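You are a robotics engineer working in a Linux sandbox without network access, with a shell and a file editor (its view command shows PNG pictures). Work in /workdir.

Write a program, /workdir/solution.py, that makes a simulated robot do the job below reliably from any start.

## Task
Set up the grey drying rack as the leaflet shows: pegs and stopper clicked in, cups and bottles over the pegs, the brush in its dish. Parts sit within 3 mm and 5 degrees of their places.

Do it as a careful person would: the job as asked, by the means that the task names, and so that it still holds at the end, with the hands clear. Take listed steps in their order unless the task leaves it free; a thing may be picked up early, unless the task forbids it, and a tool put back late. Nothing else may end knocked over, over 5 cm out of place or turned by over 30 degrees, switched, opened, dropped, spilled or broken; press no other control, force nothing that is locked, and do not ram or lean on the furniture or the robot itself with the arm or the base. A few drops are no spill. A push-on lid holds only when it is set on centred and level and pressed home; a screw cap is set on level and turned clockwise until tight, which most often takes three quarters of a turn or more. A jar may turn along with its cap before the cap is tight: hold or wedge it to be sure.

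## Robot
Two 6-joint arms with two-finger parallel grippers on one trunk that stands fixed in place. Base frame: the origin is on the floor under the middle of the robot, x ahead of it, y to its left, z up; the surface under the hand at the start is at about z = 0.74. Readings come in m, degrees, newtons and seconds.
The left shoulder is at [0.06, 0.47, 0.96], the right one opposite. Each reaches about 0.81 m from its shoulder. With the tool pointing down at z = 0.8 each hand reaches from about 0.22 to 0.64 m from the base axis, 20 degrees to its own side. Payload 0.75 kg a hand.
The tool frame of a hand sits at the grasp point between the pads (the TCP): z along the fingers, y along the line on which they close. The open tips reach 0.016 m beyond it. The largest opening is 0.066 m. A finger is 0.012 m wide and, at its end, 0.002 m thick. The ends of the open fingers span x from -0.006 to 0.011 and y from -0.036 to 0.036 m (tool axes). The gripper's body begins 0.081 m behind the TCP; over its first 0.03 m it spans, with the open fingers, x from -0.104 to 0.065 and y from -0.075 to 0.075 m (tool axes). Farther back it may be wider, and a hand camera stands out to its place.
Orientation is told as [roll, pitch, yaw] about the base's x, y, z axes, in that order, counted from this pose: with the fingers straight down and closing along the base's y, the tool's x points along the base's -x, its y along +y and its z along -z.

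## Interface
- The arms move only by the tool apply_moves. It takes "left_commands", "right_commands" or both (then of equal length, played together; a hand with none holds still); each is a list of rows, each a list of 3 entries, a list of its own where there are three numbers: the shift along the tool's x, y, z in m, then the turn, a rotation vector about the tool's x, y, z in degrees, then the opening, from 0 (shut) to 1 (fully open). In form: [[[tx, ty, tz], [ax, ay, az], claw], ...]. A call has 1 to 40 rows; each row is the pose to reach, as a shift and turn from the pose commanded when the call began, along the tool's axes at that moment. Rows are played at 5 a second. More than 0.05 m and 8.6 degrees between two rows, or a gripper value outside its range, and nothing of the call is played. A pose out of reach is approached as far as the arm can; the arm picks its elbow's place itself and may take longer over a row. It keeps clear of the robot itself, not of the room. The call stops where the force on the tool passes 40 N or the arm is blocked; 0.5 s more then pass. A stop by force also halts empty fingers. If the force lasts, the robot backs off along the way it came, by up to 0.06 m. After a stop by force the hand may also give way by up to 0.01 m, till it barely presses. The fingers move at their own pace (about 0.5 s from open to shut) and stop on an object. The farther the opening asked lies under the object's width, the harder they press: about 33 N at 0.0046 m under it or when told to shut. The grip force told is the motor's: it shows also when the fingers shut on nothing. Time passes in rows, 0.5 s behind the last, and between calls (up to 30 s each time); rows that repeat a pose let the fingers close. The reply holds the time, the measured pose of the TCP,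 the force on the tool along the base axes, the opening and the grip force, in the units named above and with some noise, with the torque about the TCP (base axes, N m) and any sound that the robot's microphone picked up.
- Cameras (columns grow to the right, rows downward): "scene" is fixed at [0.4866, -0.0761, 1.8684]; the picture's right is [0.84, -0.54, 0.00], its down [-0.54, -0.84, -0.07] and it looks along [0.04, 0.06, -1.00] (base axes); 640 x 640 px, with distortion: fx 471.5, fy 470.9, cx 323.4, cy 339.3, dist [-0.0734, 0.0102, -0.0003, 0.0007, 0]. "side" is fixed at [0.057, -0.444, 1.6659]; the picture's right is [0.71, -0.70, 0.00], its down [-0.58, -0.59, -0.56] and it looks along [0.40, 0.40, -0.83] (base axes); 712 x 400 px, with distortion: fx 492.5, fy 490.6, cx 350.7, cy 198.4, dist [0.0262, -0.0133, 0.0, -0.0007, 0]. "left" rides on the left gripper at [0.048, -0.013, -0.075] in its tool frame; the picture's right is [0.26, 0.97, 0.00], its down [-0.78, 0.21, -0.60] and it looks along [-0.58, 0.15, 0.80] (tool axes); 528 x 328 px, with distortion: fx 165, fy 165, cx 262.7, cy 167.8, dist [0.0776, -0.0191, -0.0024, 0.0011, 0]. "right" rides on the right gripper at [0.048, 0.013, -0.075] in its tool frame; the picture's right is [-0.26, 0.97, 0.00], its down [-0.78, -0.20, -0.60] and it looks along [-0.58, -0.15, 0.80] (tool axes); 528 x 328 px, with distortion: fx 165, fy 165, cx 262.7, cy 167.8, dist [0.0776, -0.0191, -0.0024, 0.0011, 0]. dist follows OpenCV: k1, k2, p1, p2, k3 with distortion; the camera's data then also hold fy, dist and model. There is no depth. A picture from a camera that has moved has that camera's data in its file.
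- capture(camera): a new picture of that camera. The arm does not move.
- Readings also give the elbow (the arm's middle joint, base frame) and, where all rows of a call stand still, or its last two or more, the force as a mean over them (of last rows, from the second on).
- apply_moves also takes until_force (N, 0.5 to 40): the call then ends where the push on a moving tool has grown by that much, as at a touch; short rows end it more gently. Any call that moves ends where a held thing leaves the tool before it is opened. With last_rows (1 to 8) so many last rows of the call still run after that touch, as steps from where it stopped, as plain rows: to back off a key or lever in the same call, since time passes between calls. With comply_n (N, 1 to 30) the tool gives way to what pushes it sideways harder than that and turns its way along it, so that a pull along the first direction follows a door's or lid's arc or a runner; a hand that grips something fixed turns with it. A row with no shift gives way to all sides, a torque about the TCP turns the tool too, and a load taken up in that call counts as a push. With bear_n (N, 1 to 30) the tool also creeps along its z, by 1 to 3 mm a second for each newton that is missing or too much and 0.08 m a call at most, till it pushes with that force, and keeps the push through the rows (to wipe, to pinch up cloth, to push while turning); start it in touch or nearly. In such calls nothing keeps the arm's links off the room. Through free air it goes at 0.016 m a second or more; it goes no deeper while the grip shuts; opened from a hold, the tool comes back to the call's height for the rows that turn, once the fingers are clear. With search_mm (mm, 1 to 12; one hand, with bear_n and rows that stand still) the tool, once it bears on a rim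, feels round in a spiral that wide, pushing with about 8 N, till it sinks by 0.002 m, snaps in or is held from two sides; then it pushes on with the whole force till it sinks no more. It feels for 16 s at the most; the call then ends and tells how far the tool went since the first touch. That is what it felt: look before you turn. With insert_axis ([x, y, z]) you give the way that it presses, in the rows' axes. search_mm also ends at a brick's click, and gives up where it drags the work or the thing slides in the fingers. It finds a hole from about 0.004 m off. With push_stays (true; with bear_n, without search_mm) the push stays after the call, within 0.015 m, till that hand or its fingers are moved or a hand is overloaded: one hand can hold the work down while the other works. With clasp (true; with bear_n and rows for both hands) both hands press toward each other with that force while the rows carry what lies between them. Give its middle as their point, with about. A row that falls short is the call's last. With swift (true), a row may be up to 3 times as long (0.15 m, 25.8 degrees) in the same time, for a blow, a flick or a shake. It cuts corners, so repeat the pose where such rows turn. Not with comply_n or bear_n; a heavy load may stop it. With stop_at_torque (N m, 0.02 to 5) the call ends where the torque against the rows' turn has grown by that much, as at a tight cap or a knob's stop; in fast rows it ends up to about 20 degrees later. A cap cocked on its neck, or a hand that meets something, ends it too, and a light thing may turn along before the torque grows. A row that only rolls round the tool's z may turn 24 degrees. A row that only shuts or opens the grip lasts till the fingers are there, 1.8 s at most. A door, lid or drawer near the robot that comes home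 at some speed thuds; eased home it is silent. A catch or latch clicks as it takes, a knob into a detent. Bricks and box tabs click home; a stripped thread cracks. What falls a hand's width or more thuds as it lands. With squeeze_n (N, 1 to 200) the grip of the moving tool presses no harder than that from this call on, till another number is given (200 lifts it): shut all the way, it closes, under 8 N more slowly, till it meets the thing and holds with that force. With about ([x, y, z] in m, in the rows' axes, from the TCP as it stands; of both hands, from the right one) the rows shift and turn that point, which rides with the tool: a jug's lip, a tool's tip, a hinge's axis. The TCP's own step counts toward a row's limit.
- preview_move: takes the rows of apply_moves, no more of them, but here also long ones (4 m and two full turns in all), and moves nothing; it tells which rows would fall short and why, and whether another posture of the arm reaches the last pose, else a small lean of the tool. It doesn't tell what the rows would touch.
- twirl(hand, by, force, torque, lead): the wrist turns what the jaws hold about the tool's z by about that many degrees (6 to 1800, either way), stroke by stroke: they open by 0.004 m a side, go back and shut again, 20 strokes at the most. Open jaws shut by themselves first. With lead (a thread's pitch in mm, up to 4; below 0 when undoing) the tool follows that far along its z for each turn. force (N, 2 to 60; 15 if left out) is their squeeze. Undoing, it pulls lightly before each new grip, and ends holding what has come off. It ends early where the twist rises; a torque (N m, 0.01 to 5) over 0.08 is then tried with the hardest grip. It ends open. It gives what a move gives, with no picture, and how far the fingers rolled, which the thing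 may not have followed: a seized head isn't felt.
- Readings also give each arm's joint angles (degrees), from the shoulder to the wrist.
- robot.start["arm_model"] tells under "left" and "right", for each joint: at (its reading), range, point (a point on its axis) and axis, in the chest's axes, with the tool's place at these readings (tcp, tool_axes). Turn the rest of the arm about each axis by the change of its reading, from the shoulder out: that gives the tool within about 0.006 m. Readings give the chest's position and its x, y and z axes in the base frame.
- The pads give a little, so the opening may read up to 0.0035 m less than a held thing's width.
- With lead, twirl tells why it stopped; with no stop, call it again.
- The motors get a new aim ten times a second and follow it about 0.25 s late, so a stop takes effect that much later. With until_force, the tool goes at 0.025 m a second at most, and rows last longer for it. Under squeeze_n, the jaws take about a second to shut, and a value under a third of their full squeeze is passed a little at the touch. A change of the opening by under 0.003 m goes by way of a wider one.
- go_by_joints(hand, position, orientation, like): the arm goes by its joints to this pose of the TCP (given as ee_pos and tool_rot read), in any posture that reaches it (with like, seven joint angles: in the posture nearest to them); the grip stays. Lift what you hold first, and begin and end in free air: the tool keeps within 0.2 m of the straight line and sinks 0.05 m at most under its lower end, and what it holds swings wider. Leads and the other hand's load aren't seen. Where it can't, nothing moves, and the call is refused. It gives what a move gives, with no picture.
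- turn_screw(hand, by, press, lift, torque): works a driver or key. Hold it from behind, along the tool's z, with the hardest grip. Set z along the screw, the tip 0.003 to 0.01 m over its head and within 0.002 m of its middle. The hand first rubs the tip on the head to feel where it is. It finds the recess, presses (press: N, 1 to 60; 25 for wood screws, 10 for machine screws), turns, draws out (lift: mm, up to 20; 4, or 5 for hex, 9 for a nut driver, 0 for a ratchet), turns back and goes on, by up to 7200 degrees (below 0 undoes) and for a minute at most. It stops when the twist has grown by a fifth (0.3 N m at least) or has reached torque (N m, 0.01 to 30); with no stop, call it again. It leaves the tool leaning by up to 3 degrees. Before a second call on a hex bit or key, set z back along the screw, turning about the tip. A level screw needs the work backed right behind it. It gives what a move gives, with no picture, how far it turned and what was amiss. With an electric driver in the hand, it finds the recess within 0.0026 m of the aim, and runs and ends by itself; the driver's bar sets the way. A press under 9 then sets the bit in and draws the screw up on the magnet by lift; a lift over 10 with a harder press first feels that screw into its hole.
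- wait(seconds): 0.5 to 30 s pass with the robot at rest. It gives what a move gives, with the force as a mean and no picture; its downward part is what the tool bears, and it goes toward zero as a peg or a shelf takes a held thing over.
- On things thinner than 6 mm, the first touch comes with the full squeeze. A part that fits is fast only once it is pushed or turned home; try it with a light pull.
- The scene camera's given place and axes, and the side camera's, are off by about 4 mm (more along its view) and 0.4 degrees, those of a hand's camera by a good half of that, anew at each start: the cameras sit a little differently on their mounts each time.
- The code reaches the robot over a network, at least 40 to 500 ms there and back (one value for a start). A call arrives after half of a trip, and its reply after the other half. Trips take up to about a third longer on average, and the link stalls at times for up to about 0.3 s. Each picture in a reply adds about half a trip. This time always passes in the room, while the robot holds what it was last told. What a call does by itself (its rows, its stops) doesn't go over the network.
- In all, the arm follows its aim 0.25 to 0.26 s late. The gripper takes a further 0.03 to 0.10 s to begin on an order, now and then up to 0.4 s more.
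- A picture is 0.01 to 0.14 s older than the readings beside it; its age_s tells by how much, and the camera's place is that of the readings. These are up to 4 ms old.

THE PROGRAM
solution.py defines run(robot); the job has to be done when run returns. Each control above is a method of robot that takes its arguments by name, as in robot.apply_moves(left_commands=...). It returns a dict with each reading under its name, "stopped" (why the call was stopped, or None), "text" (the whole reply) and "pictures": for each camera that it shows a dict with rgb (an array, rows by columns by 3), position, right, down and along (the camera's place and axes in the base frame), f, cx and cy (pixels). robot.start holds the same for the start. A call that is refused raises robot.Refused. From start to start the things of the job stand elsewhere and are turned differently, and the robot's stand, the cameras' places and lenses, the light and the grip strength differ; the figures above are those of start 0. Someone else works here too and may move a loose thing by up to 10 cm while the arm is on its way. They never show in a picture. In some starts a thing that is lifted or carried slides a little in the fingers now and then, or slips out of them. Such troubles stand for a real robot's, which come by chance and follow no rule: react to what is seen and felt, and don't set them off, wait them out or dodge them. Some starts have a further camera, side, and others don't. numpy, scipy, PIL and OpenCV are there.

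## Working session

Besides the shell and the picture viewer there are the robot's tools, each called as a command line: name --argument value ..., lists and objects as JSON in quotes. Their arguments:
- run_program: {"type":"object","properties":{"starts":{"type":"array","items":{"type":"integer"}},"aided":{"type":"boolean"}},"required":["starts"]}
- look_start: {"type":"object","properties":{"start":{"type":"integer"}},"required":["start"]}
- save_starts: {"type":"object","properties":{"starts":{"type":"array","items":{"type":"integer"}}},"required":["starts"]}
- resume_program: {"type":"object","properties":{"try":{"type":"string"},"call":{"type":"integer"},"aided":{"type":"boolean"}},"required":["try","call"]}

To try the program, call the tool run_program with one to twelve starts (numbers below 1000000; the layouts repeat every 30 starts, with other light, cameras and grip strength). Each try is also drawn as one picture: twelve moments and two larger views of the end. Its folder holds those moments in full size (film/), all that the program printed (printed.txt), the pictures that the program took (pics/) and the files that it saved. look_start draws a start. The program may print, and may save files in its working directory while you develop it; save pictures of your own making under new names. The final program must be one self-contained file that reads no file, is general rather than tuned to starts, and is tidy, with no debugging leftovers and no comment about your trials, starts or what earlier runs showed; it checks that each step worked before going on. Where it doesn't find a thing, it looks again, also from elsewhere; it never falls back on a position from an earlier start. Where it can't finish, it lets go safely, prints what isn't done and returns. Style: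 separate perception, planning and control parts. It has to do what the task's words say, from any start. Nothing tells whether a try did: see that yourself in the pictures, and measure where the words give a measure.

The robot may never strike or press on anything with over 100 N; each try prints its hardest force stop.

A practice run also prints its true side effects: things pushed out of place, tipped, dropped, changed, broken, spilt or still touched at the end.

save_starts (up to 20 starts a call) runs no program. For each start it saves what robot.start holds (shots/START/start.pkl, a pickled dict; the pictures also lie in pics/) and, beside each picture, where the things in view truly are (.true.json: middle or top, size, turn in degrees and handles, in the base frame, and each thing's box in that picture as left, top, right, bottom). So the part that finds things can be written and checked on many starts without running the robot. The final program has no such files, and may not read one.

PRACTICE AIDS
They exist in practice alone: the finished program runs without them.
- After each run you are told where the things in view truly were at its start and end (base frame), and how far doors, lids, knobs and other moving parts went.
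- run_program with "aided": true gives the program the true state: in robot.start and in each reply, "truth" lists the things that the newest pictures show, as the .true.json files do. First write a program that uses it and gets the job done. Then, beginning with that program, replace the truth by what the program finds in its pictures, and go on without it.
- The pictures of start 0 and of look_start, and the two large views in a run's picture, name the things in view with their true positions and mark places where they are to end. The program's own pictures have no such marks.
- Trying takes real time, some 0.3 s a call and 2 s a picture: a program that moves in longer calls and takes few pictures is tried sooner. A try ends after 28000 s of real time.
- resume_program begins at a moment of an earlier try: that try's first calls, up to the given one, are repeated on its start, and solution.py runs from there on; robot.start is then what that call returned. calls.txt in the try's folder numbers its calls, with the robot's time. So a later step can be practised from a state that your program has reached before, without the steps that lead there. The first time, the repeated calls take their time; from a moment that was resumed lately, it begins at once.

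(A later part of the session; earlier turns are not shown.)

```bash
cd /workdir && cat src/23_scene.py src/25_calib.py src/27_world.py src/30_plan.py
```

```text
MAP_STEP = 0.003
MAP = np.stack(np.meshgrid(np.arange(0.08, 0.86, MAP_STEP), np.arange(-0.7, 0.7, MAP_STEP), indexing="ij"), -1)


def blob_map(view, shape, z):
    """For each place of the map, how much the picture shows the middle of this kind of thing at height z."""
    if shape.colour is None:
        grey = cv2.GaussianBlur(view.rgb.min(2), (0, 0), 0.7)
        ground = cv2.morphologyEx(grey, cv2.MORPH_OPEN, np.ones((9, 9), np.uint8))
        likeness = np.clip((grey - ground) / (ground + 10) - 0.1, 0, 0.8) * 2
    else:
        likeness = view.likeness(shape.colour)
    points = np.dstack([MAP, np.full(MAP.shape[:2], z)])
    pixels = view.project(points)
    plan = view.lookup(likeness * (view.blind == 0), pixels) * (view.inside(pixels) & (view.depth(points) > 0.05))
    size = max(shape.radius, 0.2 * shape.height) / MAP_STEP
    return cv2.GaussianBlur(plan, (0, 0), 0.55 * size) - cv2.GaussianBlur(plan, (0, 0), 1.3 * size)


def agreement(view, shape, pose, cover=None):
    """By how much a thing's colour fills its silhouette more than the surroundings, and the share in sight."""
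    body = np.zeros_like(view.blind)
    draw_solid(view, body, shape, pose, 1)
    clear = view.blind == 0 if cover is None else (view.blind == 0) & (cover == 0)
    width = 2 * int(2 + np.sqrt(body.sum()) / 12) + 1
    near = cv2.dilate(body, np.ones((3, 3), np.uint8))
    inner, outer = (body > 0) & clear, (cv2.dilate(near, np.ones((width, width), np.uint8)) > near) & clear
    if inner.sum() < 12 or outer.sum() < 6:
        return 0.0, 0.0
    likeness = view.likeness(shape.colour)
    return float(likeness[inner].mean() - likeness[outer].mean()), float(inner.sum() / body.sum())


def fit_standing(view, shape, guess, doubt, search, cover=None):
    """Fit an upright thing whose place on the table is known to within doubt."""
    return fit_solid(view, shape, guess, [doubt, doubt, 0.0005, 1e-4, 1e-4, 1e-4], search, cover)


def behind_leaflet(view, point):
    """Whether the leaflet, whose drawings look like the parts, stands between the camera and a point."""
    near, far = (p[0] - LEAFLET_FOOT - LEAFLET_SLOPE * (p[2] - TABLE_Z) for p in (view.pose.p, point))
    y = view.pose.p[1] + (point[1] - view.pose.p[1]) * near / (near - far)
    return far > -0.02 and abs(y) < LEAFLET_HALF + 0.015


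def candidates(view, shape, z, cover):
    """Places on the table where the middle of this kind of thing may be at height z, the likeliest first."""
    score = blob_map(view, shape, z) * np.all((MAP > TABLE[0]) & (MAP < TABLE[1]), -1)
    peaks = (score == cv2.dilate(score, np.ones((7, 7), np.uint8))) & (score > 0.06)
    places = MAP[peaks][np.argsort(-score[peaks])]
    return [xy for xy in places if not view.lookup(cover, view.project([*xy, z])) and not behind_leaflet(view, [*xy, z])][:24]


def find_standing(view, shape, cover, ground_at):
    """Upright things of one kind, as (rating, pose) pairs; ratings are above zero."""
    found = []
    for xy in candidates(view, shape, TRAY_Z + shape.height / 2, cover):
        fit = fit_standing(view, shape, Pose([*xy, ground_at(xy)]), 0.02, 9, cover)
        filled, in_sight = agreement(view, shape, fit.pose, cover)
        rating = filled + fit.support - (1.2 if shape.colour is PALE else 0.9)
        if in_sight > 0.6 and filled > 0.25 and fit.support > 0.4 and rating > 0:
            found.append((rating, fit.pose))
    return found


def find_rack(view, fixed):
    """The rack's pose in the scene picture, from the pattern of what stands on it; None if it is not there."""
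    fixed = [(shape, seat) for shape, seat in fixed if shape in LANDMARKS]
    maps = {shape: np.tanh(cv2.dilate(blob_map(view, shape, TABLE_Z + RACK_FLOOR + 0.6 * shape.height), None) / 0.4)
            for shape in {shape for shape, _ in fixed}}
    best, place = 0.0, None
    for yaw in np.arange(-36, 37, 2.0):
        total = sum(np.roll(maps[shape], -np.rint((rot_z(yaw) @ seat.p)[:2] / MAP_STEP).astype(int), (0, 1))
                    for shape, seat in fixed)
        total[(np.abs(MAP[..., 0] - 0.46) > 0.2) | (np.abs(MAP[..., 1]) > 0.2)] = 0
        index = np.unravel_index(total.argmax(), total.shape)
        if total[index] > best:
            best, place = total[index], Pose([*MAP[index], TABLE_Z + RACK_FLOOR], rot_z(yaw))
    return place if best > 0.3 * len(fixed) else None


def lying_flat(rack):
    return Pose([*rack.p[:2], TABLE_Z + RACK_FLOOR], rot_z(rack.yaw))


def fit_rack(view, guess, fixed, doubt, search, cover=None, ribs=True):
    """Fit the rack, lying flat, whose place is known to within doubt."""
    guess, spread = lying_flat(guess), [doubt, doubt, 0.001, 0.003, 0.003, 6 * doubt]
    fit = fit_pose(view, lambda pose: rack_marks(view, pose, fixed, cover, False), guess, spread, search, (4, 3))
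    return fit_pose(view, lambda pose: rack_marks(view, pose, fixed, cover, ribs), guess, spread, 0, (3, 2, 2), fit.pose)


def grey_balance(view, rack):
    """The gains that give the bare rack's floor its true colour."""
    x, y = np.meshgrid(np.linspace(-0.11, 0.11, 30), np.linspace(-0.15, 0.15, 40))
    pixels = view.project(rack.apply(np.stack([x, y, np.zeros_like(x)], -1)))
    return RACK_GREY / np.median(view.sample(pixels)[view.inside(pixels) & (view.lookup(view.blind, pixels) == 0)], 0)


def blind_arm(view, chain, q):
    """Mark what an arm hides from a fixed camera."""
    ball = np.vstack([circle(0.05, z, 8) for z in (-0.03, 0.03)])
    tool, joints = chain.forward(q)[0], chain.joint_places(q)
    for a, b in ((joints[1], joints[2]), (joints[2], joints[4]), (joints[4], tool.p - 0.1 * tool.axis)):
        view.fill(view.blind, np.vstack([a + ball, b + ball]), 1)
    for low, high in HAND_BOXES + [((-0.025, -0.06, -0.08), (0.025, 0.06, 0.016))]:
        view.fill(view.blind, tool.apply(box_corners(np.array(low) - 0.012, np.array(high) + 0.012)), 1)
class Calibration:
    """Where an arm's tool and camera truly are, given what its motors read.

    The unknowns are the joints' zeros, their give under the arm's weight, the place of the
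    base and the turn of the camera on its mount. Each sighting of a known body refines them."""

    SPREAD = np.r_[np.radians([1.5, 1.0, 1.0, 2.5, 2.5, 2.5]), 0.02, 0.04, 0.1, 0.1,
                   0.010, 0.010, 0.002, np.radians([0.3, 0.3, 0.3])]
    PLAY = np.r_[0.0006, 0.0006, 0.0006, np.radians([0.15, 0.15, 0.15])]

    def __init__(self, chain, mount):
        self.chain, self.stated_mount, self.mount = chain, mount, mount
        self.values = np.zeros(len(self.SPREAD))
        self.sightings = []

    @property
    def base(self):
        return self.values[10:13]

    def afresh(self):
        """A calibration that knows only where the camera is mounted."""
        fresh = Calibration(self.chain, self.stated_mount)
        fresh.mount = self.mount
        return fresh

    def _load(self, q):
        tool, J = self.chain.forward(q)
        return J.T @ np.r_[-UP, np.cross(-0.1 * tool.axis, -UP)]

    def _solve(self, q, load):
        """True tool pose, true camera pose, and the Jacobian of the joints."""
        give = np.r_[0, self.values[6:10], 0] * load
        tool, J = self.chain.forward(q + self.values[:6] + give)
        tool = tool.shifted(self.base)
        return tool, (tool @ self.mount) @ Pose(R=rot(self.values[13:])), J

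    def tool(self, q):
        return self._solve(q, self._load(q))[0]

    def camera(self, q):
        return self._solve(q, self._load(q))[1]

    def joints_for(self, goal, seed):
        """The readings at which the tool is truly at goal."""
        q = self.chain.inverse(goal.shifted(-self.base), seed) - self.values[:6]
        return q - np.r_[0, self.values[6:10], 0] * self._load(q)

    def learn(self, q, camera, fit, truth, doubt):
        """Take in a fit, made from the given camera pose, of a body that is within doubt of truth."""
        blur = np.diag(np.asarray(doubt, float) ** 2)
        lever = fit.pose.p - camera.p
        carry = np.block([[np.eye(3), np.cross(lever, np.eye(3))], [np.zeros((3, 3)), np.eye(3)]])
        blur += carry @ np.diag(self.PLAY ** 2) @ carry.T
        weight = fit.information @ np.linalg.inv(np.eye(6) + blur @ fit.information)
        self.sightings.append((q, self._load(q), camera.inverse() @ fit.pose, truth, weight))
        for _ in range(2):
            normal = np.diag(self.SPREAD ** -2.0)
            pull = -normal @ self.values
            for q, load, seen, truth, weight in self.sightings:
                tool, camera, J = self._solve(q, load)
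                body = camera @ seen
                J = np.vstack([J[:3] + np.cross(J[3:].T, body.p - tool.p).T, J[3:]])
                turn = np.vstack([np.cross(camera.R.T, body.p - camera.p).T, camera.R])
                A = np.c_[J, (J * load)[:, 1:5], np.eye(6)[:, :3], turn]
                miss = body.step_to(truth)
                damping = 1 / (1 + (miss @ weight @ miss / 40) ** 2) if len(self.sightings) > 3 else 1.0
                normal += damping * A.T @ weight @ A
                pull += damping * A.T @ weight @ miss
            self.values += np.linalg.solve(normal, pull)
class Thing:
    """A loose part, where it was last seen."""

    def __init__(self, shape, pose):
        self.shape, self.pose = shape, pose


class World:
    """What is known of the table: the rack, what is on it, and the parts still loose."""

    def __init__(self):
        self.rack = None
        self.fitted = []
        self.loose = []

    def on_rack(self):
        """The (shape, pose on the rack) of all that can be seen standing on it."""
        layers = [(STUD, on_rack(xy)) for xy in STUDS] + [(DRAIN, on_rack(DRAIN_AT)), (RING, on_rack(RING_AT))] + self.fitted
        return [(shape, seat) for k, (shape, seat) in enumerate(layers)
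                if not any(np.linalg.norm((seat.p - other.p)[:2]) < 0.01 and above.radius > shape.radius
                           for above, other in layers[k + 1:])]

    def loose_things(self, but=None):
        return [(thing.shape, thing.pose) for thing in self.loose if thing is not but]

    def obstacles(self, but=None):
        return [(shape, self.rack @ seat) for shape, seat in self.on_rack()] + self.loose_things(but)

    def over_rack(self, point):
        return bool(np.all(np.abs(self.rack.inverse().apply([*point[:2], TABLE_Z])[:2]) < RACK_HALF))

    def ground_at(self, xy):
        if self.over_rack(xy):
            return TABLE_Z + RACK_FLOOR
        return TRAY_Z if xy[0] > 0.39 and abs(xy[1]) > 0.19 else TABLE_Z

    def steps_left(self):
        return [(shape, Pose(place)) for shape, place in LEAFLET
                if not any(shape is other and np.linalg.norm(place - seat.p) < 0.02 for other, seat in self.fitted)]

    def loose_of(self, shape):
        """The loose parts of a kind; of these only the ones on the rack, if there are any."""
        things = sorted((thing for thing in self.loose if thing.shape is shape), key=lambda thing: thing.pose.p[0])
        return [thing for thing in things if self.over_rack(thing.pose.p)] or things

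    def fit(self, thing, seat):
        self.loose.remove(thing)
        self.fitted.append((thing.shape, seat))

    def unfit(self, shape, seat):
        """Count a fitted part as loose again."""
        self.fitted = [item for item in self.fitted if item[1] is not seat]
        self.loose.append(Thing(shape, self.rack @ seat))

    def survey(self, view, adding=False):
        """Find the loose parts afresh in a picture, keeping those that it cannot show, or only add to them."""
        wanted = [shape for shape, _ in self.steps_left()]
        found = []
        for shape in dict.fromkeys(wanted):
            cover = cover_of(view, [(other, self.rack @ seat) for other, seat in self.fitted
                                    if other.colour == shape.colour or other not in (SHORT_PEG, TALL_PEG, DISH)], 1)
            found += [(rating, Thing(shape, pose)) for rating, pose in find_standing(view, shape, cover, self.ground_at)]
            found += [(100.0 if adding else 0.1, thing) for thing in self.loose if thing.shape is shape
                      and (adding or agreement(view, shape, thing.pose, cover)[1] < 0.7)]
        self.loose = []
        for rating, thing in sorted(found, key=lambda item: -item[0] * item[1].shape.radius ** 2):
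            if thing.shape in wanted and not any(
                    np.linalg.norm((thing.pose.p - pose.p)[:2]) < thing.shape.radius + shape.radius - 0.008
                    for shape, pose in self.loose_things()):
                wanted.remove(thing.shape)
                self.loose.append(thing)
# ----------------------------------------------------------------------------
# Planning: grasps and paths that are within reach and clear of things
# ----------------------------------------------------------------------------

LONGEST_STRETCH = 0.594
EASY_STRETCH = 0.565
HOVER = 0.012


def edge_points(corners, spacing):
    """Points spread over the lines between all pairs of corners."""
    points = np.vstack([np.linspace(a, b, 2 + int(np.linalg.norm(b - a) / spacing))
                        for i, a in enumerate(corners) for b in corners[:i]])
    return points[np.unique(np.rint(points / spacing), axis=0, return_index=True)[1]]


FINGER_POINTS = np.vstack([edge_points(hull, 0.008) for hull in FINGER_HULLS] + FINGER_HULLS)
BODY_POINTS = np.vstack([np.vstack([edge_points(box_corners(*box), 0.014), box_corners(*box)]) for box in HAND_BOXES])


def hand_points(gap):
    return np.vstack([BODY_POINTS] + [FINGER_POINTS * flip + shift for flip, shift in finger_sides(gap)])


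def solid_points(shape):
    heights = np.union1d(shape.profile[:, 1], np.arange(0, shape.height, 0.015))
    return np.vstack([circle(np.interp(z, *shape.profile.T[::-1]), z, 12) for z in heights])


def distance_to_things(points, things):
    """The least distance from some points to the (shape, pose) pairs; zero where they touch."""
    least, low, high = 1.0, points.min(0), points.max(0)
    for shape, pose in things:
        middle = pose.p + pose.axis * shape.height / 2
        if np.linalg.norm(middle - np.clip(middle, low, high)) > np.hypot(shape.radius, shape.height / 2) + 0.04:
            continue
        local = pose.inverse().apply(points)
        r, z = np.hypot(local[:, :1], local[:, 1:2]), local[:, 2:]
        lower, upper = shape.profile[:-1], shape.profile[1:]
        beside = np.maximum(r - np.maximum(lower[:, 0], upper[:, 0]), 0)
        beyond = np.maximum(np.maximum(z - upper[:, 1], lower[:, 1] - z), 0)
        least = min(least, float(np.hypot(beside, beyond).min()))
    return least


def distance_to_room(points):
    """The least distance from some points to the robot's platform and the leaflet, less a margin."""
    x, y, z = points.T
    platform = np.maximum(x - PLATFORM_EDGE, z - PLATFORM_Z)
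    leaflet = np.maximum((LEAFLET_FOOT + LEAFLET_SLOPE * (z - TABLE_Z) - x) * 0.86, np.abs(y) - LEAFLET_HALF)
    return float(min(platform.min(), leaflet.min())) - 0.008


def room_for(points, poses, things):
    """The least clearance of points that ride with the tool through some poses."""
    placed = [pose.apply(points) for pose in poses]
    return min(min(distance_to_things(p, things), distance_to_room(p)) for p in placed)


def between(a, b, shares):
    step = a.step_to(b)
    return [a.nudged(share * step) for share in shares]


def along(waypoints, spacing=0.02):
    """Poses close together on the straight lines through some waypoints."""
    poses = []
    for a, b in zip(waypoints, waypoints[1:]):
        step = a.step_to(b)
        count = 1 + int((np.linalg.norm(step[:3]) + 0.1 * np.linalg.norm(step[3:])) / spacing)
        poses += between(a, b, np.arange(1, count + 1) / count)
    return poses


def backed_off(pose, distance):
    return pose.shifted(-distance * pose.axis)


def grasp_pose(shape, foot, azimuth, tilt):
    """The tool's pose for holding an upright thing whose foot is at the given point."""
    R = tool_axes(azimuth, tilt)
    return Pose(foot + shape.grip_height * UP - R @ [PAD_MIDDLE, 0, shape.grip_depth], R)


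def stand_off(shape, tilt):
    """How far back from its grasp the fingertips are clear of a thing."""
    c, s = np.cos(np.radians(tilt)), np.sin(np.radians(tilt))
    over = (shape.height - shape.grip_height + 0.014) / c
    return 0.018 - shape.grip_depth + min(over, (shape.radius + 0.014) / max(s, 0.01))


def best_azimuth(arm, shape, foot, tilt, lift, things):
    """The cheapest way for an arm to hold an upright thing at this tilt: (cost, azimuth), or None."""
    outward = heading(foot - arm.chain.shoulder)
    points, best = hand_points(FULL_GAP), None
    for turn in (0, -15, 15, -30, 30, -50, 50, -70, 70, -90, 90, -115, 115):
        cost = (turn / 45) ** 2
        if best and best[0] <= cost:
            break
        grasp = grasp_pose(shape, foot, outward + turn, tilt)
        poses = [grasp, backed_off(grasp, stand_off(shape, tilt) / 2), grasp.raised(lift)]
        stretch = max(map(arm.stretch, poses))
        if stretch > LONGEST_STRETCH or not arm.reaches(grasp):
            continue
        room = room_for(points, poses, things)
        if room > 0.003:
            cost += (max(stretch - EASY_STRETCH, 0) / 0.02) ** 2 + (max(0.016 - room, 0) / 0.006) ** 2
            if not best or cost < best[0]:
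                best = (cost, outward + turn)
    return best


class Transfer:
    """How one arm takes an upright thing from one place to another."""

    def __init__(self, cost, arm, tilt, azimuths):
        self.cost, self.arm, self.tilt = cost, arm, tilt
        self.take_azimuth, self.put_azimuth = azimuths


def plan_transfer(arms, shape, source, target, lift, things):
    """The cheapest Transfer between two foot points, or None; lift is how far it is lowered at the end."""
    best = None
    for arm in arms:
        for tilt in (20, 15, 25, 10, 30, 35, 0, 40, 45, 50, 55, 60, -15):
            cost = ((tilt - 18) / 20) ** 2
            if best and best.cost <= cost:
                continue
            put = best_azimuth(arm, shape, target, tilt, lift, things)
            take = put and best_azimuth(arm, shape, source, tilt, 0.05, things)
            if take and (not best or cost + put[0] + take[0] < best.cost):
                best = Transfer(cost + put[0] + take[0], arm, tilt, (take[1], put[1]))
    return best


def free_spots(shape, spots, things):
    """Those of some places on the table where a thing can stand well clear of the others."""
    feet = [np.array([x, y, TABLE_Z]) for x, y in spots]
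    return [foot for foot in feet if distance_to_things(solid_points(shape) + foot, things) > 0.035]


def in_way_of_rack(shape, pose, start, goal):
    """Whether the rack would meet a thing as it slides from start to goal."""
    return any(np.all(np.abs(rack.inverse().apply(pose.p)[:2]) < RACK_HALF + shape.radius + [0.025, 0.005])
               for rack in along([start, goal])) and pose.p[2] < TRAY_Z - 0.002


def within_reach(arm, pose):
    """The pose, drawn towards the shoulder as far as its reach demands."""
    inward = unit((arm.chain.shoulder - pose.p) * [1, 1, 0])
    while arm.stretch(pose) > LONGEST_STRETCH + 0.002 and pose.p[2] < 1.3:
        pose = pose.shifted(0.002 * inward)
    return pose


def plan_route(arm, start, goal, points, lowest, things):
    """Waypoints from start to goal, up, across and down, no higher than clearance demands.

    points ride with the tool; none of them may cross below the height lowest."""
    floor = lowest - min(pose.apply(points)[:, 2].min() - pose.p[2] for pose in between(start, goal, (0, 0.5, 1)))
    ends = min(room_for(points, [start, goal], things), 0.02)
    best, best_room = None, -1.0
    for height in floor + np.arange(0, 0.21, 0.015):
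        over = [within_reach(arm, pose.raised(max(height - pose.p[2], 0))) for pose in (start, goal)]
        crossing = along(over)
        away = [pose for pose in crossing if min(np.linalg.norm(pose.p - end.p) for end in over) > 0.04]
        room = min(room_for(points, over + crossing, things) + 0.02 - ends, room_for(points, away, things) if away else 1)
        if room > best_room + 0.001:
            best, best_room = over + [goal], room
        if room > 0.018:
            break
    return best
```

```bash
cd /workdir && cat src/40_control.py src/50_job.py
```

```text
# ----------------------------------------------------------------------------
# Control: soft arms with friction, steered by their readings
# ----------------------------------------------------------------------------

SAG = np.radians([0.0, -1.27, -0.45, 0.0, 0.0, 0.0])    # command minus reading, midway through the slack
SLACK = np.radians([0.1, 0.68, 0.15, 0.08, 0.08, 0.08])
FAST, STEADY, SLOW = 0.16, 0.09, 0.03                   # metres a second
ROW_TIME = 0.2
CREEP = 0.4                                             # outwards, for each metre that it is held up


class Arm:
    """One arm: what it reads, what it was last told, and where it truly is."""

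    def __init__(self, start, side):
        self.side, self.sign = side, 1 if side == "left" else -1
        self.chain = Chain(start, side)
        mount = self.reading(start).inverse() @ stated_pose(start["pictures"][side])
        self.calibration = Calibration(self.chain, mount)
        self.read(start)
        self.aim, self.sag, self.opening = self.q.copy(), SAG.copy(), 1.0

    def reading(self, reply):
        return Pose(reply[self.side + "_ee_pos"], axes_of_reading(reply[self.side + "_tool_rot"]))

    def read(self, reply):
        seed = np.radians(reply[self.side + "_joint angles"])[Chain.MOVING]
        self.q = self.chain.inverse(self.reading(reply), seed)
        self.gap = reply[self.side + "_finger_gap"]

    @property
    def pose(self):
        return self.calibration.tool(self.q)

    def stretch(self, pose):
        return self.chain.stretch(pose.shifted(-self.calibration.base))

    def reaches(self, pose):
        """Whether the pose lies within the joints' ranges, with the wrist bent the usual way."""
        seed = self.chain.rest.copy()
        seed[0] += np.radians(wrap(heading(pose.p - self.chain.shoulder) - heading(self.chain.tool.p - self.chain.shoulder))
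                              ) * np.sign(self.chain.axes[0, 2])
        q = self.chain.inverse(pose, seed)
        return (np.all((q > self.chain.limits[:, 0] + 0.08) & (q < self.chain.limits[:, 1] - 0.08)) and q[4] > 0.15
                and np.abs(self.chain.forward(q)[0].step_to(pose)).max() < 1e-4)

    def aims_along(self, path):
        """Joint commands that lead through true poses, each joint's slack being taken up where it turns round."""
        q, lead, aims = self.q, self.aim - self.q, []
        for pose in path:
            target = self.calibration.joints_for(pose, q)
            sag = SAG + (self.sag - SAG) * np.exp(-np.abs(target - self.q).max() / 0.3)
            lead = np.clip(lead + sag - self.sag + 12 * (target - q), sag - SLACK, sag + SLACK)
            aims.append(target + lead)
            q, self.sag = target, sag
        return aims

    def learn_slack(self, before, last_step):
        """After a free move, note where in its slack each joint has come to rest."""
        lead = self.aim - self.q
        moved = (np.abs(self.q - before) > 0.002) & ((self.q - before) * last_step > 0)
        self.sag = np.where(moved, lead - np.sign(last_step) * SLACK, np.clip(self.sag, lead - SLACK, lead + SLACK))

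    def forget_command(self):
        """After a stop the robot has taken a new aim near where the arm is."""
        self.sag = SAG.copy()
        self.aim = self.q + SAG

    def rows_to(self, aims):
        base = self.chain.forward(self.aim)[0].inverse()
        steps = [base @ self.chain.forward(aim)[0] for aim in aims]
        return [[step.p.tolist(), np.degrees(rotvec(step.R)).tolist(), self.opening] for step in steps]


def timed(start, waypoints, speed):
    """One pose a row through the waypoints, starting and ending each leg gently."""
    poses = []
    for a, b in zip([start] + waypoints, waypoints):
        step = a.step_to(b)
        length = max(np.linalg.norm(step[:3]), 0.3 * np.linalg.norm(step[3:]))
        if length > 0.0005 or b is waypoints[-1]:
            count = 1 + int(1.3 * length / (speed * ROW_TIME))
            t = np.arange(1, count + 1) / count
            poses += between(a, b, 0.4 * t + 0.6 * t * t * (3 - 2 * t))
    return poses


class Rig:
    """The robot's arms and cameras."""

    def __init__(self, robot):
        self.robot = robot
        self.left, self.right = self.arms = [Arm(robot.start, side) for side in ("left", "right")]
        self.gains = {}
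        self.scene_shift = np.zeros(3)
        self.clicked = False

    def take_in(self, reply):
        for arm in self.arms:
            arm.read(reply)
        self.clicked |= any(line.startswith("heard") and ("snap" in line or "click" in line)
                            for line in reply["text"].splitlines())

    def picture(self, camera):
        return self.robot.capture(camera=camera)["pictures"][camera]

    def scene_view(self):
        picture = self.picture("scene")
        view = View(picture, stated_pose(picture).shifted(self.scene_shift), self.gains.get("scene", 1.0))
        for arm in self.arms:
            blind_arm(view, arm.chain, arm.q)
        return view

    def hand_view(self, arm):
        picture = self.picture(arm.side)
        arm.q = arm.chain.inverse(stated_pose(picture) @ arm.calibration.stated_mount.inverse(), arm.q)
        view = View(picture, arm.calibration.camera(arm.q), self.gains.get(arm.side, 1.0))
        blind_fingers(view, arm.pose, arm.gap)
        return view

    def go_by_joints(self, arm, pose):
        """Go to a pose as the motors read it, after which the arm's command is known."""
        try:
            self.take_in(self.robot.go_by_joints(hand=arm.side, position=pose.p.tolist(),
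                                                 orientation=reading_of_axes(pose.R).tolist()))
            arm.aim, arm.sag = arm.chain.inverse(pose, arm.q), SAG.copy()
        except self.robot.Refused:
            arm.forget_command()

    def play(self, aims):
        """Play joint commands, given for each arm that moves; tell why it stopped, if it did."""
        count = max(map(len, aims.values()))
        aims = {arm: own + own[-1:] * (count - len(own)) for arm, own in aims.items()}
        aims = self.spaced(aims)
        for first in range(0, len(next(iter(aims.values()))), 40):
            part = {arm: own[first:first + 40] for arm, own in aims.items()}
            try:
                reply = self.robot.apply_moves(**{arm.side + "_commands": arm.rows_to(own) for arm, own in part.items()})
            except self.robot.Refused as refusal:
                return f"was refused its move ({refusal})"
            self.take_in(reply)
            for arm, own in part.items():
                arm.aim = own[-1]
            if reply["stopped"] or "short by" in reply["text"]:
                for arm in part:
                    arm.forget_command()
                return f"has stopped ({reply['stopped'] or 'out of reach'})"
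        return None

    @staticmethod
    def spaced(aims):
        """The same commands, with rows put in where two lie too far apart for one step."""
        pieces = 1
        for arm, own in aims.items():
            poses = [arm.chain.forward(q)[0] for q in [arm.aim] + own]
            steps = np.array([a.step_to(b) for a, b in zip(poses, poses[1:])])
            size = np.maximum(np.linalg.norm(steps[:, :3], axis=1) / 0.046, np.linalg.norm(steps[:, 3:], axis=1) / 0.135)
            pieces = np.maximum(pieces, 1 + size.astype(int))
        return {arm: [a + (b - a) * (k + 1) / n for a, b, n in zip([arm.aim] + own, own, pieces) for k in range(n)]
                for arm, own in aims.items()}

    def move_together(self, routes, speed=FAST, free=True):
        """Lead each given arm through its true waypoints; free tells that nothing will hold it up."""
        before = {arm: arm.q for arm in routes}
        paths = {arm: timed(arm.pose, waypoints, speed) for arm, waypoints in routes.items()}
        aims = {arm: arm.aims_along(path) for arm, path in paths.items()}
        last = {arm: own[-1] - ([arm.aim] + own)[-2] for arm, own in aims.items()}
        stopped = self.play({arm: own + own[-1:] for arm, own in aims.items()})
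        if free and not stopped:
            for arm in routes:
                arm.learn_slack(before[arm], last[arm])
        return stopped

    def move(self, arm, *waypoints, speed=FAST, free=True):
        return self.move_together({arm: list(waypoints)}, speed, free)

    def settle(self, arm, goal, across=0.001, height=0.002, tries=5):
        """Correct until the tool is this close to goal; tell whether it is."""
        for attempt in range(tries + 1):
            miss = arm.pose.step_to(goal)
            if np.hypot(*miss[:2]) < across and abs(miss[2]) < height and np.linalg.norm(miss[3:]) < 0.015:
                return True
            if attempt < tries:
                self.move(arm, goal, speed=SLOW)
        return False

    def bear_down(self, arm, goal, contact):
        """Aim at a goal that lies below a contact at the given height, allowing for the arm's outward creep."""
        inward = unit((arm.chain.shoulder - goal.p) * [1, 1, 0])
        return self.move(arm, goal.shifted(CREEP * max(contact - goal.p[2], 0) * inward), speed=SLOW, free=False)

    def set_gap(self, arm, gap):
        """Move the fingers, the joints resting in the middle of their slack so that they do not creep."""
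        arm.opening = float(np.clip(gap / FULL_GAP, 0, 1))
        return self.play({arm: [arm.q + arm.sag] * 3})
# ----------------------------------------------------------------------------
# The job
# ----------------------------------------------------------------------------

WORK_PLACE = Pose([0.39, -0.005, TABLE_Z + RACK_FLOOR])
MIDDLE_SPOTS = [(0.29, y) for y in (0.0, -0.04, 0.04, -0.07, 0.07)]
SIDE_SPOTS = [(0.31, 0.29), (0.31, 0.39), (0.26, 0.26), (0.33, 0.48)]
TOLERANCES = (0.0016, 0.0018, 0.002, 0.0023)
TRIES = 6


class Job:
    def __init__(self, robot):
        self.rig, self.world = Rig(robot), World()
        self.skills = Skills(self.rig, self.world)
        self.rack_home = None

    def do(self):
        if self.rack_home: return self.go_on()  # DEV
        self.get_ready()
        checkpoint(self, "ready")  # DEV
        for shape in (DISH, BRUSH):
            self.persist(self.ferry, shape)
        self.go_on()  # DEV

    def go_on(self):  # DEV
        self.assemble()
        report(self, "assembled")  # DEV
        self.check_all()
        checkpoint(self, "checked")  # DEV
        report(self, "checked")  # DEV
        self.persist(self.return_rack)
        report(self, "returned")  # DEV

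    # --- when things go wrong

    def persist(self, step, *arguments):
        """Do a step, clearing up and trying again if it goes wrong."""
        for tries_left in range(TRIES - 1, -1, -1):
            try:
                return step(*arguments)
            except Trouble as trouble:
                note("TROUBLE", trouble)  # DEV
                print("trouble:", trouble)  # DEV
                if not tries_left:
                    raise
                self.recover()

    def recover(self):
        """Free the hands, take them out of the way and find the rack and the parts again."""
        for _ in range(3):
            try:
                self.free_hands()
                self.world.survey(self.skills.locate_rack())
                return
            except Trouble as trouble:
                note("TROUBLE in recovery", trouble)  # DEV
                continue

    def free_hands(self):
        skills, load = self.skills, self.skills.load
        if load and load.is_held():
            places = [load.source] * (not self.world.over_rack(load.source)) + self.side_spots(load.shape, load.arm)
            for foot in places:
                way = best_azimuth(load.arm, load.shape, foot, load.plan.tilt, 0.03, self.world.obstacles())
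                if way:
                    skills.put_on_table(foot, way[1])
                    break
            else:
                skills.put_on_table(load.source, load.plan.take_azimuth)
        skills.load = None
        for arm in self.rig.arms:
            if arm.pose.p[2] < 0.9:
                skills.open(arm)
                skills.move(arm, backed_off(arm.pose, 0.04), speed=STEADY)
            skills.park(arm)
            skills.open(arm)

    # --- getting ready

    def get_ready(self):
        rig, skills = self.rig, self.skills
        for arm in rig.arms:
            rig.go_by_joints(arm, skills.rest_pose(arm))
        self.persist(self.first_look)
        for arm in rig.arms:
            self.persist(skills.find_fingers, arm)
            self.persist(skills.calibrate, arm)
        skills.centre_on_arms()
        self.rack_home = self.world.rack

    def first_look(self):
        view = self.skills.locate_rack()
        self.rig.gains["scene"] = grey_balance(view, self.world.rack)
        self.world.survey(self.rig.scene_view())

    def choose(self, things, targets, lift, arms):
        """Of some things the one easiest to bring to one of some foot points: (thing, target, plan)."""
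        best = None
        for thing, target in ((thing, target) for thing in things for target in targets):
            plan = plan_transfer(arms, thing.shape, thing.pose.p, target, lift, self.world.obstacles(thing))
            if plan and (not best or plan.cost < best[2].cost):
                best = thing, target, plan
            if best and best[2].cost < 2:
                break
        if not best:
            raise Trouble(f"there is no way to move the {things[0].shape.name}")
        note("PLAN", best[0].shape.name, mm(best[0].pose.p), best[2].arm.side, best[2].tilt, round(best[2].take_azimuth), round(best[2].put_azimuth), "cost %.1f" % best[2].cost)  # DEV
        return best

    def side_spots(self, shape, arm):
        return free_spots(shape, [(x, y * arm.sign) for x, y in SIDE_SPOTS], self.world.loose_things())

    def set_aside(self, thing, spots, arm):
        thing, foot, plan = self.choose([thing], spots, 0.03, [arm])
        self.skills.take(thing, plan)
        self.skills.put_on_table(foot, plan.put_azimuth)

    def ferry(self, shape):
        """Pass a part across the table to the right arm, which alone can reach its place on the rack."""
        rig = self.rig
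        for _ in range(4):
            thing = self.skills.look_for(shape)[0]
            if thing.pose.p[1] < -0.2:
                return
            if thing.pose.p[1] > 0.1:
                self.set_aside(thing, free_spots(shape, MIDDLE_SPOTS, self.world.loose_things(thing)), rig.left)
            else:
                self.set_aside(thing, self.side_spots(shape, rig.right), rig.right)
        raise Trouble(f"the {shape.name} cannot be brought across")

    def fetch_rack(self):
        """Draw the rack to where both arms reach all of it, first taking things out of its way."""
        world, rig = self.world, self.rig
        world.survey(rig.scene_view())
        for thing in list(world.loose):
            if in_way_of_rack(thing.shape, thing.pose, world.rack, WORK_PLACE):
                arm = rig.left if thing.shape in CLICK else rig.right
                self.set_aside(thing, self.side_spots(thing.shape, arm), arm)
        self.skills.draw_rack(WORK_PLACE)
        if np.linalg.norm(world.rack.p - WORK_PLACE.p) > 0.025:
            raise Trouble("the rack has not come along")

    # --- fitting the parts

    def assemble(self):
        while self.world.steps_left():
            checkpoint(self, "step %d" % len(self.world.fitted))  # DEV
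            self.persist(self.fit_part, *self.world.steps_left()[0])

    def fit_part(self, shape, seat):
        world, skills = self.world, self.skills
        if np.linalg.norm(world.rack.p - WORK_PLACE.p) > 0.025 and all(part in CLICK for part, _ in world.fitted):
            self.fetch_rack()
        foot = world.rack.apply(seat.p)
        for thing in world.loose_of(shape):
            if shape not in CLICK and np.linalg.norm((thing.pose.p - foot)[:2]) < 0.006:
                return self.set_right(thing, seat, None, TOLERANCES[2:])
        thing, _, plan = self.choose(skills.look_for(shape), [foot], WAY_IN[shape][0] + HOVER, self.rig.arms)
        skills.take(thing, plan)
        skills.lift_clear()
        skills.bring_over(seat)
        if shape in CLICK:
            self.click_in(shape, seat, plan)
        else:
            self.set_right(skills.set_down(skills.aim_at(seat, 0.002)), seat, plan, TOLERANCES)

    def click_in(self, shape, seat, plan):
        world, skills = self.world, self.skills
        self.rig.clicked = False
        thing = skills.start_in(seat) or skills.start_in(seat) or skills.start_in(seat)
        if not thing:
            raise Trouble(f"the {shape.name} does not go on")
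        offset = np.zeros(3)
        for _ in range(4):
            height = skills.press_home(shape, world.rack.apply(seat.p), plan, offset)
            if not self.rig.clicked:
                fit = skills.inspect(thing, plan)
                if not fit.good(0.4, 20):
                    raise Trouble(f"the {shape.name} is not on its place")
                offset = -0.003 * unit(thing.pose.axis * [1, 1, 0])
            if self.rig.clicked or (abs(height) < 0.001 and fit.pose.lean < 1 and np.linalg.norm(fit.pose.p - seat.p) < 0.001):
                return world.fit(thing, seat)
        raise Trouble(f"the {shape.name} does not click in")

    def set_right(self, thing, seat, plan, tolerances):
        """Check a part that stands at its seat, and shift it until it sits right."""
        world, skills, shape = self.world, self.skills, thing.shape
        if not plan or plan.tilt > 30 or shape.height > 0.1:
            plan = self.choose([thing], [thing.pose.p], 0.005, self.rig.arms)[2]
        for tolerance in tolerances:
            fit = skills.inspect(thing, plan)
            note("RESULT", shape.name, mm(fit.pose.p - seat.p), "lean %.1f" % fit.pose.lean)  # DEV
            if not fit.good(0.4, 20):
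                raise Trouble(f"the {shape.name} is not on its place")
            miss = fit.pose.p - seat.p
            if np.hypot(*miss[:2]) < tolerance and miss[2] < 0.002 and fit.pose.lean < 3:
                return world.fit(thing, Pose([*fit.pose.p[:2], seat.p[2]]))
            skills.take(thing, Transfer(0, plan.arm, plan.tilt, [plan.put_azimuth] * 2))
            skills.move(plan.arm, plan.arm.pose.raised(0.005), speed=SLOW)
            thing = skills.set_down(skills.aim_at(seat, 0.0015))
        raise Trouble(f"the {shape.name} does not sit right")

    def check_all(self):
        """Look once more at each part that only stands on the rack, in case a later one has shifted it."""
        world = self.world
        for shape, seat in [(shape, seat) for shape, seat in world.fitted if shape not in CLICK and shape is not DISH]:
            world.unfit(shape, seat)
            self.assemble()

    def return_rack(self):
        self.skills.push_rack(Pose(self.rack_home.p - [0.01, 0, 0], rot_z(self.rack_home.yaw / 2)))
        if np.linalg.norm(self.world.rack.p - self.rack_home.p) > 0.035:
            raise Trouble("the rack is not back in its place")


def run(robot):
    robot = spy(robot)  # DEV
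    job = Job(robot)
    job = resumed(job)  # DEV
    try:
        job.do()
    except Trouble as trouble:
        job.recover()
        print(f"Stopped, because {trouble}.")
        print("Not done:", ", ".join(shape.name for shape, _ in job.world.steps_left()) or "putting the rack back")
```

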